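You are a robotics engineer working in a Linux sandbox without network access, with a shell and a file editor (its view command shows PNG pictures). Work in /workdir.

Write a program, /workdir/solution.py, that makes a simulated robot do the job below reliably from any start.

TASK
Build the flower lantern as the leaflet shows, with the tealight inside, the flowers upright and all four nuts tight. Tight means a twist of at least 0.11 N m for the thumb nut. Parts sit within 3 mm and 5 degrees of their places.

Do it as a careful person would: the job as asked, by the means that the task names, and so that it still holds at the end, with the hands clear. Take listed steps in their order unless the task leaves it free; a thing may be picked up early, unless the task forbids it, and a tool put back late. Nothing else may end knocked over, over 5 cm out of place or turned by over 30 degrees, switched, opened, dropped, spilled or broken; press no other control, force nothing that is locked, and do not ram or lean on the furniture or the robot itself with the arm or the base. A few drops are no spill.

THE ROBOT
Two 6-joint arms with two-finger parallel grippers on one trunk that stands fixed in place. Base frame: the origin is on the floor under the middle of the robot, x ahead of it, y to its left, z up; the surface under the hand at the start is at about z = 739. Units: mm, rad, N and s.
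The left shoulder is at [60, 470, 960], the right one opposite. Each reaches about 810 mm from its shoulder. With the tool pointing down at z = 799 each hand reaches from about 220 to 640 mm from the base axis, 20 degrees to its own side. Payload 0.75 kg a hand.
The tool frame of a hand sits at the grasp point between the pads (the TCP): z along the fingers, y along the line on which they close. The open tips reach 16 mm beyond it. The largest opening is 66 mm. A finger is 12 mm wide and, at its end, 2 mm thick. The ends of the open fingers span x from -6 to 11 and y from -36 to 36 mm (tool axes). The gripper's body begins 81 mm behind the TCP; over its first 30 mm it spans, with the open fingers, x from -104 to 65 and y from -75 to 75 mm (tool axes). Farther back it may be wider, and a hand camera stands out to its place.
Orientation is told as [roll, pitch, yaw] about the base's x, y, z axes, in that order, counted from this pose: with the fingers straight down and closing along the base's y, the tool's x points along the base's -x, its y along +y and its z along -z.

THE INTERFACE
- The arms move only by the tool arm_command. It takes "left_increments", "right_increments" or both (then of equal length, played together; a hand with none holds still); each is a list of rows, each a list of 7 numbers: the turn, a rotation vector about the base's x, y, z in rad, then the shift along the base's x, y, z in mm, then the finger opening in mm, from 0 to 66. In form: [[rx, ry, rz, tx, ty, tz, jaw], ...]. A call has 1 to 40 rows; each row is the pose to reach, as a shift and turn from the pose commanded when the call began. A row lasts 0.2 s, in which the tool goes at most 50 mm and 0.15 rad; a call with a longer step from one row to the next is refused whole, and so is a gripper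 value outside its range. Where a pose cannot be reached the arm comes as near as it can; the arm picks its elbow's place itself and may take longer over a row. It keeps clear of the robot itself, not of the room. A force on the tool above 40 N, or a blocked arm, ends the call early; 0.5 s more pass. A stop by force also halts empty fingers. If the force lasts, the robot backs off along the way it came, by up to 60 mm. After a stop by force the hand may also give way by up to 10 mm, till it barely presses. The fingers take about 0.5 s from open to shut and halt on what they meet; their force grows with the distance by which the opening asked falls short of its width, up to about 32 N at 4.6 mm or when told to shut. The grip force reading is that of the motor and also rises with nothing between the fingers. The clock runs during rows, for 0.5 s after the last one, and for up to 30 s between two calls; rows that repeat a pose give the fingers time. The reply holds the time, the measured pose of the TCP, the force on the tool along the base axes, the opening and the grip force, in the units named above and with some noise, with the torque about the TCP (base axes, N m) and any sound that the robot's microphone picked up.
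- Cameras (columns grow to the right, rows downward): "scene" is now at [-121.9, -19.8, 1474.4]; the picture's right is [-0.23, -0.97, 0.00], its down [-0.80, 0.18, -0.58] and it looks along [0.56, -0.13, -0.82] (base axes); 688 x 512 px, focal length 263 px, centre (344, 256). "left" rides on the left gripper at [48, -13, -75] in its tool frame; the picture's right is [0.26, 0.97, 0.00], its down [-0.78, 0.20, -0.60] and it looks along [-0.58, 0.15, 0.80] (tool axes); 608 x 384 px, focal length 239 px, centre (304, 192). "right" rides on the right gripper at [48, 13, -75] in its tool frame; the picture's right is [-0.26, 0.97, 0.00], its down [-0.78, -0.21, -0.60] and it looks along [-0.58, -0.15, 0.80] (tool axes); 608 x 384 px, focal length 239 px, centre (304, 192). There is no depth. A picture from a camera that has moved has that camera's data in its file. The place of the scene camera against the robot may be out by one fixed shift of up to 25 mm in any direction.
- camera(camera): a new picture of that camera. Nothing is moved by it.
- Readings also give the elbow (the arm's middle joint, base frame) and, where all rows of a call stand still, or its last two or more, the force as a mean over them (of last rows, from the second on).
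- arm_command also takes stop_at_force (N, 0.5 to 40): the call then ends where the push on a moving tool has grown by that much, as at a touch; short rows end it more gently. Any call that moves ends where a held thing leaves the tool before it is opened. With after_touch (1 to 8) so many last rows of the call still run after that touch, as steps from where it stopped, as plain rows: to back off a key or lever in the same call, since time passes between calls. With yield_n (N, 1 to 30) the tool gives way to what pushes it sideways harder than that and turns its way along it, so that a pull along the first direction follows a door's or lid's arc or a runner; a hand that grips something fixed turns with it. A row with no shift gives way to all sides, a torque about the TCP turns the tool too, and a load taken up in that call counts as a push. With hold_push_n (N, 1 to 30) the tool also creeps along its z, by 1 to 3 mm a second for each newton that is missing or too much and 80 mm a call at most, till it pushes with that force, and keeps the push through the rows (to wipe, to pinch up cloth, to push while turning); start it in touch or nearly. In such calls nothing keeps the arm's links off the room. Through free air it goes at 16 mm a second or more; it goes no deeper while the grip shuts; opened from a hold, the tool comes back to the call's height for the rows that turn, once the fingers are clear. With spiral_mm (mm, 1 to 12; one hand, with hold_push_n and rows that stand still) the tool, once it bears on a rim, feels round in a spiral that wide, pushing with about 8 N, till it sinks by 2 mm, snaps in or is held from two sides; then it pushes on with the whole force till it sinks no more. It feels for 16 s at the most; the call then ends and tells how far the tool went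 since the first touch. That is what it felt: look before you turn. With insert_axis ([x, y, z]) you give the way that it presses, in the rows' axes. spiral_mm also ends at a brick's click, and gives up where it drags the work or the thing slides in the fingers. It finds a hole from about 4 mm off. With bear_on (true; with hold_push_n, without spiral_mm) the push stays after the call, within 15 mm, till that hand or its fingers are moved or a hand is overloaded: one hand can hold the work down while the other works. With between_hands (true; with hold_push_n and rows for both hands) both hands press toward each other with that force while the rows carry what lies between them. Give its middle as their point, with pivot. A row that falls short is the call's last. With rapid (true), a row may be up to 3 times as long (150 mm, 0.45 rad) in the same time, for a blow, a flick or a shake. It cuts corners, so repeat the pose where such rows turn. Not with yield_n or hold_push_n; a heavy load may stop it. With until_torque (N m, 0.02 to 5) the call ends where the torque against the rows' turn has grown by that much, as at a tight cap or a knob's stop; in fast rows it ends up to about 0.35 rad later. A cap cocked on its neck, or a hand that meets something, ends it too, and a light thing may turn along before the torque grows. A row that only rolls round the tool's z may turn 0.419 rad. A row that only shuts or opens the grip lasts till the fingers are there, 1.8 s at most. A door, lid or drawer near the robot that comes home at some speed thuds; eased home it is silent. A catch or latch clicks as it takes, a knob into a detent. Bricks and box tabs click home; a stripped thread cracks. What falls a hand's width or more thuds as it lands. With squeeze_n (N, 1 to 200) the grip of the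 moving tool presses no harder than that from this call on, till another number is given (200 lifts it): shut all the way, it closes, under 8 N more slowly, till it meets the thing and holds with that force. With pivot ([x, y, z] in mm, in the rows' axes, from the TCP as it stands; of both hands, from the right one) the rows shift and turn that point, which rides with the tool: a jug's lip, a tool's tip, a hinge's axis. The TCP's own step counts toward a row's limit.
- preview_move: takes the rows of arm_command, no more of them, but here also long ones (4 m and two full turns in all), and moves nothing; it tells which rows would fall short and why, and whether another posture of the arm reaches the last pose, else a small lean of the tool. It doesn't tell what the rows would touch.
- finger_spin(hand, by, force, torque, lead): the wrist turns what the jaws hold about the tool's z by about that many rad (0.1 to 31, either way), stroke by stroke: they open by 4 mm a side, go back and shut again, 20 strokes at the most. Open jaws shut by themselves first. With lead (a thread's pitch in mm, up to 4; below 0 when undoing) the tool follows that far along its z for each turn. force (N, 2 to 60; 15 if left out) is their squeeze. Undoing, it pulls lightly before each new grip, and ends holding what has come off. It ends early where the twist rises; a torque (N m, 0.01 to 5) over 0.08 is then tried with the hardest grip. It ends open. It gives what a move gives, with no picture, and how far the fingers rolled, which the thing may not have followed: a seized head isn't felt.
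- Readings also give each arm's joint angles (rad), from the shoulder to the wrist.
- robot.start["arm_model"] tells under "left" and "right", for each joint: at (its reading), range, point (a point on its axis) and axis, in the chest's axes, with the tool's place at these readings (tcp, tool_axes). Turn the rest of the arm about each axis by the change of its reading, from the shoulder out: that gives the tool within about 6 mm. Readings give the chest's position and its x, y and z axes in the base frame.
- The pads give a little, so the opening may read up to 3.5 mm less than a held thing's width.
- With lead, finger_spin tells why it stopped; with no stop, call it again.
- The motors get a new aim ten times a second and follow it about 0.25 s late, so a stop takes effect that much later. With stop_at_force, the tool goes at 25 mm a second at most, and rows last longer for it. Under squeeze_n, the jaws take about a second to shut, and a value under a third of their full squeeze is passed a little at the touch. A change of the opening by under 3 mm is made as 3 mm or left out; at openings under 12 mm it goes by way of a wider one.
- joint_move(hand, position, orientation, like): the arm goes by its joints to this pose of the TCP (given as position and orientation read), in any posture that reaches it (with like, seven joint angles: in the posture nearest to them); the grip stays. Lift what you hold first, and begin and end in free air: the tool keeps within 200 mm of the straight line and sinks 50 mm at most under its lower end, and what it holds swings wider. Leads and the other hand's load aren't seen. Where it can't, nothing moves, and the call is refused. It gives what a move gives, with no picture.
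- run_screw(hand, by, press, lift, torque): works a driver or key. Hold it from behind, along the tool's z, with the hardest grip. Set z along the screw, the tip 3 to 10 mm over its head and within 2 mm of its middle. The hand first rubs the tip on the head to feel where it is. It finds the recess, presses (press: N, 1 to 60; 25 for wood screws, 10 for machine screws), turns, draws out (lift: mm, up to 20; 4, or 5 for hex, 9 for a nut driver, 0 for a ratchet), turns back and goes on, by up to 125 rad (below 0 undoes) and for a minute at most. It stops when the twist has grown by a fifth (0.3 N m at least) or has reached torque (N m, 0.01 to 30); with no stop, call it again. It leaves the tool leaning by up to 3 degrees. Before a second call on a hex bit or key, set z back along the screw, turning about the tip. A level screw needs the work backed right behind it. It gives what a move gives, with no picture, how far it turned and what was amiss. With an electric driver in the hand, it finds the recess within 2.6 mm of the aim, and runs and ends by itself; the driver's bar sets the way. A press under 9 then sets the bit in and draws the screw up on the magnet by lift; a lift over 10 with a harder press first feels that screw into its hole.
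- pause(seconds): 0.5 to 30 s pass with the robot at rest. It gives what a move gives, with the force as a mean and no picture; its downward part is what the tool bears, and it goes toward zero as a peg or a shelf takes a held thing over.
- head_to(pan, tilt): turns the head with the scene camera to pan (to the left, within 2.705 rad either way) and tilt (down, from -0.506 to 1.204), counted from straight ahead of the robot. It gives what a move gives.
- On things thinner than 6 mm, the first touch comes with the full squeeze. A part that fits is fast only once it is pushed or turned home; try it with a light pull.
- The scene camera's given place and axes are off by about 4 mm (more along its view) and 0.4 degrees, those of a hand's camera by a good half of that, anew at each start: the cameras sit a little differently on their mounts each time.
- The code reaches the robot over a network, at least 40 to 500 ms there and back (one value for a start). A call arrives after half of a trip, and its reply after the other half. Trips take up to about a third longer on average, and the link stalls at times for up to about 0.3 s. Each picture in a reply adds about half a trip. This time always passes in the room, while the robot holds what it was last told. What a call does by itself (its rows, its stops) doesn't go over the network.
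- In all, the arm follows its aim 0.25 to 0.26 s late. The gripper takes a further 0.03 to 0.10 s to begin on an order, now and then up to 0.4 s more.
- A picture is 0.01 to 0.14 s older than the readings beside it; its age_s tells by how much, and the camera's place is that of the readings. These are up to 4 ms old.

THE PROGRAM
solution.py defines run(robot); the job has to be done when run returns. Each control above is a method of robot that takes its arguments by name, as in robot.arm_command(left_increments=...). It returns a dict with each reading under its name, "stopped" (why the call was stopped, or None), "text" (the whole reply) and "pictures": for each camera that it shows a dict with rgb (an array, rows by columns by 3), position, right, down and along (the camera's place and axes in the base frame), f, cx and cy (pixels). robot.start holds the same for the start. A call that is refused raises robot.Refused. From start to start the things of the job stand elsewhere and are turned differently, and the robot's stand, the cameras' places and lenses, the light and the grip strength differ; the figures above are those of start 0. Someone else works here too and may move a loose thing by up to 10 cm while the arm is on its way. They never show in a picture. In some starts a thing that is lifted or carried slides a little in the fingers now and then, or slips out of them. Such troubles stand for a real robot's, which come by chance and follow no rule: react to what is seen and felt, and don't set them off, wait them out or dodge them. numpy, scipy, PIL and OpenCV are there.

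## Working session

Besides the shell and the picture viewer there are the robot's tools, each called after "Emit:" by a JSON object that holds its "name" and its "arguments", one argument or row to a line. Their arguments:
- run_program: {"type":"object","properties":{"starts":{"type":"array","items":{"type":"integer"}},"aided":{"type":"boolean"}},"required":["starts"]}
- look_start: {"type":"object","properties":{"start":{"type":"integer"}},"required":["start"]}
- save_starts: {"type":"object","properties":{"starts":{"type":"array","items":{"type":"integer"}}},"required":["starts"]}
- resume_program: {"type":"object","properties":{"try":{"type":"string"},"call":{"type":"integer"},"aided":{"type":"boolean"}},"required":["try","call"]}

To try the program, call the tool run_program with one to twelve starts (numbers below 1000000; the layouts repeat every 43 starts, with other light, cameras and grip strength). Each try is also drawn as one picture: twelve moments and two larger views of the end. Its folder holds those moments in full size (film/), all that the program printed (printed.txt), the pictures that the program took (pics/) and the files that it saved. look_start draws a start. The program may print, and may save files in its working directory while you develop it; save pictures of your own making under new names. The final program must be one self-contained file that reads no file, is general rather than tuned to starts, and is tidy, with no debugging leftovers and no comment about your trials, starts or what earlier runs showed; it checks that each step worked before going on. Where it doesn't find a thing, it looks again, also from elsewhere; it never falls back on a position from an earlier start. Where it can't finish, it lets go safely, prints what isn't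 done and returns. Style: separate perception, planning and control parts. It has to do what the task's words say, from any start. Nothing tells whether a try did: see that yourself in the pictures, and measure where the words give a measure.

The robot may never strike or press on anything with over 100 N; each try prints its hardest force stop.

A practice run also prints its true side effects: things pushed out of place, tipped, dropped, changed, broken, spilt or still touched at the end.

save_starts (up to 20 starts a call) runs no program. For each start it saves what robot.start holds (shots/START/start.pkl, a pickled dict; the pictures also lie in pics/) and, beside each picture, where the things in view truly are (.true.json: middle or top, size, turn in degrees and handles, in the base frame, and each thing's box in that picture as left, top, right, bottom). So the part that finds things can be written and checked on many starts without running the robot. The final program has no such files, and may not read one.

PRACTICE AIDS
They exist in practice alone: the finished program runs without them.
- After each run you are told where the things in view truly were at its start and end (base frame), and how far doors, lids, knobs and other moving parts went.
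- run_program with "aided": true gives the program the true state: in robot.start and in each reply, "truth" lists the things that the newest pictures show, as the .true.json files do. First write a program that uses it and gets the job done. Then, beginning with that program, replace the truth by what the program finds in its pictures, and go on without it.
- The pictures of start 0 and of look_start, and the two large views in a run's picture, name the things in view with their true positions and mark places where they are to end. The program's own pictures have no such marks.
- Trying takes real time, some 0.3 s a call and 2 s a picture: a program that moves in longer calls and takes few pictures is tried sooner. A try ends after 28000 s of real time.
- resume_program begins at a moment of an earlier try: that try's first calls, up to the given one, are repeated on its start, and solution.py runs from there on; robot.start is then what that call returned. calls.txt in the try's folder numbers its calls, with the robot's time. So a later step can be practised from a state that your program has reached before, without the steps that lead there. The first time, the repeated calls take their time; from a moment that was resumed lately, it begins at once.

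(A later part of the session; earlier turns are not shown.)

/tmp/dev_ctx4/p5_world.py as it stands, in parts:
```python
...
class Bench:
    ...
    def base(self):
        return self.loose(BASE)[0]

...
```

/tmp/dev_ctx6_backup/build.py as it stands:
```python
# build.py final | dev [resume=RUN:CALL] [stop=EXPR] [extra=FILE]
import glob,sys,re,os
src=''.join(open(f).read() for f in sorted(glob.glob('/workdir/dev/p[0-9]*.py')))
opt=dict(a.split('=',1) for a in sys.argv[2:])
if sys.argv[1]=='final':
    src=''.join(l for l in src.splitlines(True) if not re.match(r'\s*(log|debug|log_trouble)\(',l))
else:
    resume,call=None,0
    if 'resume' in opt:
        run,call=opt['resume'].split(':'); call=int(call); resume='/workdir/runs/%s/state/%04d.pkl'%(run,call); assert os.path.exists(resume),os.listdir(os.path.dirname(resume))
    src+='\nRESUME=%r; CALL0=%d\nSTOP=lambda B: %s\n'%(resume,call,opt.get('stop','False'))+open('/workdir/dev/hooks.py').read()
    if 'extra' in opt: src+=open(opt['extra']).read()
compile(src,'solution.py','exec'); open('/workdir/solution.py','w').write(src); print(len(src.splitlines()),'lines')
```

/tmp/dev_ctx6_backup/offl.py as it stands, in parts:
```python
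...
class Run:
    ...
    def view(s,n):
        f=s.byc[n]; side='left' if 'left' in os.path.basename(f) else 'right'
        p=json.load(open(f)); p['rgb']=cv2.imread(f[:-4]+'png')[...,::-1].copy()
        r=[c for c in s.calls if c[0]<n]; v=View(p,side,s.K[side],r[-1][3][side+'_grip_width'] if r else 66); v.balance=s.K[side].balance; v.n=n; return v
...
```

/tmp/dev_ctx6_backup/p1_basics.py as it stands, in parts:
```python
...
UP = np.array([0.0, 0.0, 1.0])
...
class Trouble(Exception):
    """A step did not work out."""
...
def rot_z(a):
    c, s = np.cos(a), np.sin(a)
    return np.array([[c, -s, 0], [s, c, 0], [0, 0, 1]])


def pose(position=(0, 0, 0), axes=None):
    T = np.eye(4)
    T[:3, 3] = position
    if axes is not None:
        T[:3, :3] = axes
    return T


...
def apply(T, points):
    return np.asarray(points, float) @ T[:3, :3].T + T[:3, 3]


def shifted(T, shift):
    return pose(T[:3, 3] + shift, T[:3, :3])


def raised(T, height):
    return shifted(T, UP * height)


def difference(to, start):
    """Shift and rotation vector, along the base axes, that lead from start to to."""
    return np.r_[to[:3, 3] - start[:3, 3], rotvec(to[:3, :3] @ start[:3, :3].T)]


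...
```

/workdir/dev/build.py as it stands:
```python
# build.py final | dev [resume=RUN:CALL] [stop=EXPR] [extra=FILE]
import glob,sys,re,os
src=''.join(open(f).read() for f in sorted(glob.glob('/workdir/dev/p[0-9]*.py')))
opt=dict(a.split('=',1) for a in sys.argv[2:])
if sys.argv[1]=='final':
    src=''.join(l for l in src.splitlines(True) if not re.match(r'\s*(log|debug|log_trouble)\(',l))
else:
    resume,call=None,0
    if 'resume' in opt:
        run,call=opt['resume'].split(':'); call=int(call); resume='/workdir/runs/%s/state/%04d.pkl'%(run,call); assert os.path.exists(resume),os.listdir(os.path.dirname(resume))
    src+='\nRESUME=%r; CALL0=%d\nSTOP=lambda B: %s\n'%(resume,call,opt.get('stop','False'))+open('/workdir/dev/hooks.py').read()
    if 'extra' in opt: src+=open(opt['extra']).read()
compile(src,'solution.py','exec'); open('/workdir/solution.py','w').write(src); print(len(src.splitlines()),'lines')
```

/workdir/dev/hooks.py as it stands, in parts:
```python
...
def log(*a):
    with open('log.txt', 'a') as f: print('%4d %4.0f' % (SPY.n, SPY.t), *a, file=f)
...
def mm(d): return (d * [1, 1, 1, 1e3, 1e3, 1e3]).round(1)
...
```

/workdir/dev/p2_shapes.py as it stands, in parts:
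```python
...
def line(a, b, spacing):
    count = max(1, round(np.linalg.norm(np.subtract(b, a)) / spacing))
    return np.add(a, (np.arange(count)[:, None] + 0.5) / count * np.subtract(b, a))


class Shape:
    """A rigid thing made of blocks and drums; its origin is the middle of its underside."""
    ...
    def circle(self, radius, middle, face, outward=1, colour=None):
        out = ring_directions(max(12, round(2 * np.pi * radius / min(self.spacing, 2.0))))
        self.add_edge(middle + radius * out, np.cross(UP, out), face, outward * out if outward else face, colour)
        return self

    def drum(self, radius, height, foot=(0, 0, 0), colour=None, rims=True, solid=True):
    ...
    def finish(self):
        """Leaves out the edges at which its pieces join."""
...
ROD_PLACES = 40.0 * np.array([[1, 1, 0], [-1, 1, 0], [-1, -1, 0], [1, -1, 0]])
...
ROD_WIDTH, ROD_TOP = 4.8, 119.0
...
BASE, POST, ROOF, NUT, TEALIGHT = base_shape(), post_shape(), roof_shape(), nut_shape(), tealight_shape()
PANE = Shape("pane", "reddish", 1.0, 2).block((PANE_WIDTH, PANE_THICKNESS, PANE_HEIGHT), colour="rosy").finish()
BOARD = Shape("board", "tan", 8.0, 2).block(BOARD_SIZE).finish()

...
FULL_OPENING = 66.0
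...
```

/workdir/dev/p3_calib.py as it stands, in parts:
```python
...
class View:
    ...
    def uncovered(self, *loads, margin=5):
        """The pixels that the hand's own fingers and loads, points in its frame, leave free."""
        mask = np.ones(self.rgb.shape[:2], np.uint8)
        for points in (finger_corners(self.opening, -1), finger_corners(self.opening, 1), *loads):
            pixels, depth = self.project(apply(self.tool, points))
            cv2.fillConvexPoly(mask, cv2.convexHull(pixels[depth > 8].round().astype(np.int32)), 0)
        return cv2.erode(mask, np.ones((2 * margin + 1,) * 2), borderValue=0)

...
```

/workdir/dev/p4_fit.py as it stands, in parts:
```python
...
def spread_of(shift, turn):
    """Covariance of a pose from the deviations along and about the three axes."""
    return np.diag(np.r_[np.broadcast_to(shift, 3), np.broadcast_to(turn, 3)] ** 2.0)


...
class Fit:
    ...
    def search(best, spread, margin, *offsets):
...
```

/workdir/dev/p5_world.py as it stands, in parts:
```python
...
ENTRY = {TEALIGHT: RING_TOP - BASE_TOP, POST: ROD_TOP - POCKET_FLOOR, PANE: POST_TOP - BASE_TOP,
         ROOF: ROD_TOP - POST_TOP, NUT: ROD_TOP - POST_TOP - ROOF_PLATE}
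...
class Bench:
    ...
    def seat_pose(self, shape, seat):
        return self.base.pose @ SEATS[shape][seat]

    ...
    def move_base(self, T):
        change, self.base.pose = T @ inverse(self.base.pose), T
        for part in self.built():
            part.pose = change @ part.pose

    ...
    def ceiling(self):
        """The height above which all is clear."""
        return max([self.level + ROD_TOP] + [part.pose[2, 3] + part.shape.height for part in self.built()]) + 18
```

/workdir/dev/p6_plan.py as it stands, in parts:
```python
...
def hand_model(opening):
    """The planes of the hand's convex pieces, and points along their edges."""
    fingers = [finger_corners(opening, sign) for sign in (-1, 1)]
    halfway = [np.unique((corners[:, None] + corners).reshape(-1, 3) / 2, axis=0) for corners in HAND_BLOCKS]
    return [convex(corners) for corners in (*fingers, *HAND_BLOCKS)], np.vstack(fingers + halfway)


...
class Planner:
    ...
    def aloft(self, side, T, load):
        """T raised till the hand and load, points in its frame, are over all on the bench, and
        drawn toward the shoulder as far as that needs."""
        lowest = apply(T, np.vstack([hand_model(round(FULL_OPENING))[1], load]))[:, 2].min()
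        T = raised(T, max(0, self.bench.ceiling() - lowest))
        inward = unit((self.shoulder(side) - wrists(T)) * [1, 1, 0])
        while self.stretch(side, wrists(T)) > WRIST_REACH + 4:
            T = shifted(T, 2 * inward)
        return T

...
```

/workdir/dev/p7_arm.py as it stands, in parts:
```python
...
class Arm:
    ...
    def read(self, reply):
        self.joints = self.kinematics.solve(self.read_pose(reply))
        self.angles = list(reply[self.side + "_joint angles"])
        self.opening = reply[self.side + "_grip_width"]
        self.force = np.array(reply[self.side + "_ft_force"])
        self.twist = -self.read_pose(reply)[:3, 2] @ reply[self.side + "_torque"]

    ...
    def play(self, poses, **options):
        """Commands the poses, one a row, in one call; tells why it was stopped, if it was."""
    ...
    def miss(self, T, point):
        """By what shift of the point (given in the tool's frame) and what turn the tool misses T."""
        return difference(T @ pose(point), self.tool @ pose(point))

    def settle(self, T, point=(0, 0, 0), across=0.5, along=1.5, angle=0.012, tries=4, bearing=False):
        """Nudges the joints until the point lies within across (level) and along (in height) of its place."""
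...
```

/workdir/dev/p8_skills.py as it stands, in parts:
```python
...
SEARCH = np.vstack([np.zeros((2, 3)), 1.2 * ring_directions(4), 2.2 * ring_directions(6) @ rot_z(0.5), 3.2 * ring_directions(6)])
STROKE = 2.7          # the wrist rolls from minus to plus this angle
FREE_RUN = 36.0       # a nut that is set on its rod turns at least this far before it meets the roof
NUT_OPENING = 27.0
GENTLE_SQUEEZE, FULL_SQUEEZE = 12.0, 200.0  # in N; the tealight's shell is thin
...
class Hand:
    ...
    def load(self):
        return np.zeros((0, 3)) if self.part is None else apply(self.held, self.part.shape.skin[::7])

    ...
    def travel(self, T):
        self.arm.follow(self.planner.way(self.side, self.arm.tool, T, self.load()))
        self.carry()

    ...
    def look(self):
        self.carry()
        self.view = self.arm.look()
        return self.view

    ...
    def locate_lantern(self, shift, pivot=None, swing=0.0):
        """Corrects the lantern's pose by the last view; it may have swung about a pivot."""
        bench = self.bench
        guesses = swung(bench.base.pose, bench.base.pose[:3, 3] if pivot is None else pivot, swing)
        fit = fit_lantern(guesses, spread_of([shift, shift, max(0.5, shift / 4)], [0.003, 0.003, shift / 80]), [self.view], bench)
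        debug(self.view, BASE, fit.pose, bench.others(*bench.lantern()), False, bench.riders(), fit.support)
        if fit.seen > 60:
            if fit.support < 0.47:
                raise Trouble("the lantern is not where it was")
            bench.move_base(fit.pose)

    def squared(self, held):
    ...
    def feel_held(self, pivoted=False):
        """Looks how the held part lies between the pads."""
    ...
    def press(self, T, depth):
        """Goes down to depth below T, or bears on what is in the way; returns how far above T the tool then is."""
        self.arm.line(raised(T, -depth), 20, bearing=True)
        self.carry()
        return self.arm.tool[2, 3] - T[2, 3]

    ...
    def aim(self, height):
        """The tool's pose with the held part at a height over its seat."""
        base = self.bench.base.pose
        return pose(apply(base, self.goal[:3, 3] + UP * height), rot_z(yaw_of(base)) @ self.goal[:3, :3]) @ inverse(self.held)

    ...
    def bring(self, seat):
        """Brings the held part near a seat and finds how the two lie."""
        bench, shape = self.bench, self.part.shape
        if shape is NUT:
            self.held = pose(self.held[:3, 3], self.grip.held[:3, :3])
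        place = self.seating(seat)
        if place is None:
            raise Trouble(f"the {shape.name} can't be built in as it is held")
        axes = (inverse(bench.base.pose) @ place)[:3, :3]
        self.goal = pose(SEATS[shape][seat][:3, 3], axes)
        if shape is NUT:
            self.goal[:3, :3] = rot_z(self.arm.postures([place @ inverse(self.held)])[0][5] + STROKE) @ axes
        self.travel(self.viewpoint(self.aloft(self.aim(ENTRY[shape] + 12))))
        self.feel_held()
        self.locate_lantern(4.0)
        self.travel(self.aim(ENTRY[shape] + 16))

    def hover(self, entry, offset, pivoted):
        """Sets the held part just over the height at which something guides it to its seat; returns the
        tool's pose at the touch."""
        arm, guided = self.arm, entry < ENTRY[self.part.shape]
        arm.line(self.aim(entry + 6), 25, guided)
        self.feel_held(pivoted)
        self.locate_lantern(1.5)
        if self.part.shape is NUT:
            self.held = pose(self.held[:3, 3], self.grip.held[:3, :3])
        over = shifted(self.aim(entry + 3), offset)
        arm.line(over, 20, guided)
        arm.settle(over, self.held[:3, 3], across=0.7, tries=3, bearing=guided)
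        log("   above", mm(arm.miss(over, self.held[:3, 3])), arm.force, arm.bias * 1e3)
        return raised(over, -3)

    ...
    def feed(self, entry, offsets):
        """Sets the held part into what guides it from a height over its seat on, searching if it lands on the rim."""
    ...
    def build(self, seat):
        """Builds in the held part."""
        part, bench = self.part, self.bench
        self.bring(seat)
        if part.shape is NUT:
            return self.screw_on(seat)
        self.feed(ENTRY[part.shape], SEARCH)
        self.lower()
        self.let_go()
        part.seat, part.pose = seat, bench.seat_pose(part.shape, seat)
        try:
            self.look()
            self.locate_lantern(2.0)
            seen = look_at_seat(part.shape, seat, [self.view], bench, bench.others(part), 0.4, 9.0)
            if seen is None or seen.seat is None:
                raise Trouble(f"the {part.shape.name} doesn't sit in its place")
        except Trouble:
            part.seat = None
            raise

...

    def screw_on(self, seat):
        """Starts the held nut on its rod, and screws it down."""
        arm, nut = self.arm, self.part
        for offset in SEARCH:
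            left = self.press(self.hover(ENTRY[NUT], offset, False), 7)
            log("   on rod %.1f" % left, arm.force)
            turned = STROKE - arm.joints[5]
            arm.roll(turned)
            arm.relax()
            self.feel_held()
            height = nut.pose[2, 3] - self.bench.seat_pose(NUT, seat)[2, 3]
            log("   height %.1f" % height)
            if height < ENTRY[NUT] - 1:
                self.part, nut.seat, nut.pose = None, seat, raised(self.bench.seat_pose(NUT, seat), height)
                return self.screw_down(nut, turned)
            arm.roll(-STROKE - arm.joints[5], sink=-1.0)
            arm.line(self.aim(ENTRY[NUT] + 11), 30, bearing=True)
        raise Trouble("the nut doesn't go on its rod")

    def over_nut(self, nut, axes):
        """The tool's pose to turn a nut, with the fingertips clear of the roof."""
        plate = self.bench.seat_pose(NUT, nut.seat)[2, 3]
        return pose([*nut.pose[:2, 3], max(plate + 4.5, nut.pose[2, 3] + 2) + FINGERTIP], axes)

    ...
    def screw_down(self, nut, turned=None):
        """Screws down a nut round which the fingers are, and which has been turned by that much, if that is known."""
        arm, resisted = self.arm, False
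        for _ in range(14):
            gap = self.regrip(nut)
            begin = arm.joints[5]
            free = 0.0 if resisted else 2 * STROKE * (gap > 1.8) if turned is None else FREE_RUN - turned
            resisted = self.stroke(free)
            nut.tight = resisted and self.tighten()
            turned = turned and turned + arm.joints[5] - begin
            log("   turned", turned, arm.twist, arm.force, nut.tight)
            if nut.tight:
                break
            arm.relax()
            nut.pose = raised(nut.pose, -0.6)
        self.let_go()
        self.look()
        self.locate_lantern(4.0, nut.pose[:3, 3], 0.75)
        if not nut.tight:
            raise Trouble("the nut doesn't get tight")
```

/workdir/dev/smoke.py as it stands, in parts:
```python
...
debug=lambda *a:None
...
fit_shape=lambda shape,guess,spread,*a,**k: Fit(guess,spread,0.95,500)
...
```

View /tmp/m.png

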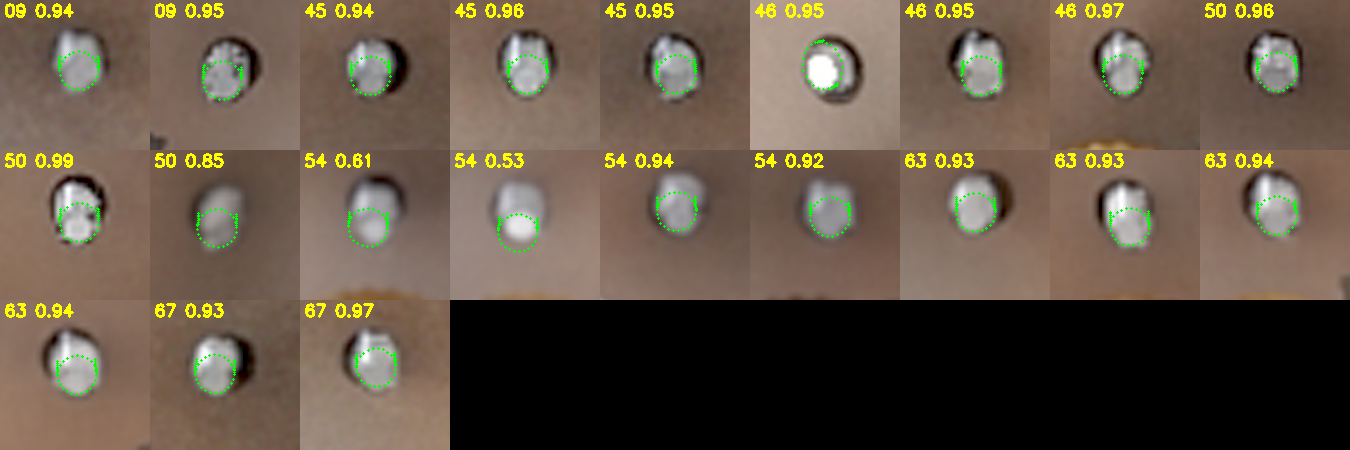

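```bash
cd /workdir; python3 - <<'EOF'
import re,glob,numpy as np
for f in sorted(glob.glob('runs/03[13]_*/log.txt')):
    k=0; side=None; D={}; H={}
    for l in open(f):
        if 'BUILD nut' in l: k=0; side=l.split()[-2]
        m=re.search(r'nut gap (\S+) \[(.*?)\] (\S+) \[(.*?)\]',l)
        if m:
            k+=1
            if k>=4: D.setdefault(side,[]).append([float(a) for a in m[4].split()])
    for s,a in D.items(): a=np.array(a); print(f[5:16],s,len(a),np.median(a,0).round(2),a.std(0).round(2))
EOF
```

```text
031_start47 right 13 [-0.46  0.82 19.35] [1.13 0.56 1.16]
031_start49 right 14 [-0.4   1.32 18.96] [1.05 0.67 1.74]
031_start52 right 12 [-0.2  -0.12 19.3 ] [0.58 0.81 1.33]
031_start55 right 10 [-0.23  0.26 19.1 ] [0.92 0.69 1.21]
031_start58 right 12 [-0.97  0.68 19.68] [1.52 0.9  2.5 ]
031_start59 left 5 [-0.49  0.37 17.75] [0.47 1.3  1.14]
031_start59 right 2 [-0.12  0.64 19.34] [0.23 0.02 0.64]
031_start66 right 3 [ 0.    0.47 20.69] [0.49 0.04 1.  ]
031_start78 right 12 [-0.63  0.44 18.92] [0.86 1.03 1.06]
033_start10 right 6 [ 0.02 -0.26 18.3 ] [0.61 0.51 1.49]
033_start10 left 25 [-0.15  0.23 19.25] [0.69 0.55 1.26]
033_start45 right 13 [-0.54  0.3  18.71] [0.82 0.84 1.17]
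033_start46 right 14 [-0.82  0.64 19.7 ] [0.85 1.3  1.18]
033_start50 right 11 [-0.82  0.36 18.68] [2.66 1.67 1.17]
033_start50 left 3 [-0.98  0.85 18.76] [0.39 0.98 1.04]
033_start54 right 12 [-0.69  1.04 19.28] [1.03 0.85 1.21]
033_start63 right 16 [ 0.    0.2  19.04] [1.67 1.03 1.44]
033_start67 right 32 [-0.25  0.07 19.3 ] [0.92 0.9  1.44]
033_start72 right 5 [-0.59 -0.08 18.71] [1.1  0.78 0.84]
```

```bash
cd /workdir; cat > /tmp/e1.py <<'EOF'
from dev.sub import sub
sub('p2_shapes.py','''BOARD = Shape("board"''','''ROD_TIP = Shape("rod", "white", 0.6, 0).drum(2.3, 5, rims=False).circle(2.3, UP * 5, UP).finish()
BOARD = Shape("board"''')
sub('p6_plan.py','''        """T raised till the hand and load, points in its frame, are over all on the bench, and
        drawn toward the shoulder as far as that needs."""
        lowest = apply(T, np.vstack([hand_model(round(FULL_OPENING))[1], load]))[:, 2].min()
        T = raised(T, max(0, self.bench.ceiling() - lowest))
        inward''','''        """T raised till the hand and load, points in its frame, are over all on the bench."""
        lowest = apply(T, np.vstack([hand_model(round(FULL_OPENING))[1], load]))[:, 2].min()
        return self.drawn_in(side, raised(T, max(0, self.bench.ceiling() - lowest)))

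    def drawn_in(self, side, T):
        """T shifted toward the shoulder as far as the arm's reach needs."""
        inward''')
f='p8_skills.py'
sub(f,'''        self.locate_lantern(4.0)
        self.travel(self.aim(ENTRY[shape] + 16))
''','''        self.locate_lantern(4.0)
''')
sub(f,'''        if self.part.shape is NUT:
            self.held = pose(self.held[:3, 3], self.grip.held[:3, :3])
        over = shifted''','''        over = shifted''')
sub(f,'''        self.feed(ENTRY[part.shape], SEARCH)
''','''        self.travel(self.aim(ENTRY[part.shape] + 16))
        self.feed(ENTRY[part.shape], SEARCH)
''')
s=open('/workdir/dev/p8_skills.py').read()
a=s.index('    def screw_on(self, seat):'); b=s.index('    def over_nut(')
s=s[:a]+'''    def sight_rod(self, seat):
        """Corrects the lantern's place by a rod's tip, seen from two sides past the held nut: the roof has play."""
        bench, views = self.bench, []
        self.travel(self.planner.drawn_in(self.side, self.aim(ENTRY[NUT] + 35)))
        for roll in (0, np.pi):
            if roll:
                self.arm.roll(roll)
            views.append(self.look())
            self.view.free = self.view.uncovered(self.load(), margin=2)
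        self.goal[:3, :3] = rot_z(np.pi) @ self.goal[:3, :3]
        self.locate_lantern(1.5)
        tip = bench.base.pose @ pose(ROD_PLACES[seat] + UP * (ROD_TOP - ROD_TIP.height))
        fit = fit_shape(ROD_TIP, tip, spread_of(1.3, 1e-4), views)
        log("   tip", mm(difference(fit.pose, tip))[:3], "%.2f %d" % (fit.support, fit.seen), *[(fit_shape(ROD_TIP, tip, spread_of([1.3, 1.3, 0.01], 1e-4), [v]).pose - tip)[:2, 3] for v in views])
        debug(self.view, ROD_TIP, fit.pose, (), False, (), fit.support)
        if fit.support < 0.35:
            raise Trouble("the rod's tip isn't seen")
        bench.move_base(shifted(bench.base.pose, (fit.pose - tip)[:3, 3] * [1, 1, 0]))

    def screw_on(self, seat):
        """Lets the held nut slip onto its rod from just above, and screws it down. If it were held
        fast as the thread takes it, the jolt could throw a post out of its pocket."""
        arm, nut = self.arm, self.part
        self.sight_rod(seat)
        arm.line(self.aim(ENTRY[NUT] + 10), 50)
        self.feel_held()
        self.held = pose(self.held[:3, 3], self.grip.held[:3, :3])
        over = self.aim(ENTRY[NUT] + 4.5)
        arm.line(raised(over, 0.5), 20)
        arm.settle(over, self.held[:3, 3], across=0.5, tries=8)
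        log("   above", mm(arm.miss(over, self.held[:3, 3])), arm.force, self.held[:3, 3])
        if np.hypot(*arm.miss(over, self.held[:3, 3])[:2]) > 1.2:
            raise Trouble("the nut can't be lined up with its rod")
        self.part, nut.seat, nut.pose = None, seat, raised(self.bench.seat_pose(NUT, seat), THREAD_START)
        self.screw_down(nut, 0.0)

'''+s[b:]
open('/workdir/dev/p8_skills.py','w').write(s)
sub(f,'''FREE_RUN = 36.0       # a nut that is set on its rod turns at least this far before it meets the roof
''','''THREAD_START = 5.7    # how far over the roof a nut rests that is set on its rod
FREE_RUN = 35.5       # from there it turns at least this far before it meets the roof
''')
sub(f,'''            begin = arm.joints[5]
            free = 0.0''','''            if turned == 0:
                self.press(arm.tool, 3)
            begin = arm.joints[5]
            free = 0.0''')
sub(f,'''            turned = turned and turned + arm.joints[5] - begin
''','''            if turned is not None:
                turned += arm.joints[5] - begin
''')
EOF
python3 -c "exec(open('/tmp/e1.py').read())"; export OMP_NUM_THREADS=1 OPENBLAS_NUM_THREADS=1; (timeout 500 python3 dev/smoke.py 3 24 2>&1 | tail -8) & (timeout 500 python3 dev/smoke.py 12 29 2>&1 | tail -8); wait
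```

```text
3 [] calls 443 sim 835 32s
24 [] calls 521 sim 1001 60s
12 [] calls 519 sim 970 51s
29 [] calls 552 sim 1026 50s
```

```bash
cd /workdir; python3 - <<'EOF'
from dev.sub import sub
sub('p8_skills.py','''        bench, views = self.bench, []
        self.travel(self.planner.drawn_in(self.side, self.aim(ENTRY[NUT] + 35)))
        for roll in (0, np.pi):
            if roll:
                self.arm.roll(roll)
            views.append(self.look())
            self.view.free = self.view.uncovered(self.load(), margin=2)
        self.goal[:3, :3] = rot_z(np.pi) @ self.goal[:3, :3]
''','''        bench = self.bench
        self.travel(self.planner.drawn_in(self.side, self.aim(ENTRY[NUT] + 35)))
        views = [self.look()]
        self.arm.roll(np.pi)
        self.goal[:3, :3] = rot_z(np.pi) @ self.goal[:3, :3]
        views.append(self.look())
        for view in views:
            view.free = view.uncovered(self.load(), margin=2)
''')
EOF
export OMP_NUM_THREADS=1 OPENBLAS_NUM_THREADS=1; timeout 500 python3 dev/smoke.py 5 2>&1 | tail -8; python3 dev/build.py dev "stop=SPY.t>1650"
```

```text
5 [] calls 485 sim 897 43s
2550 lines
```

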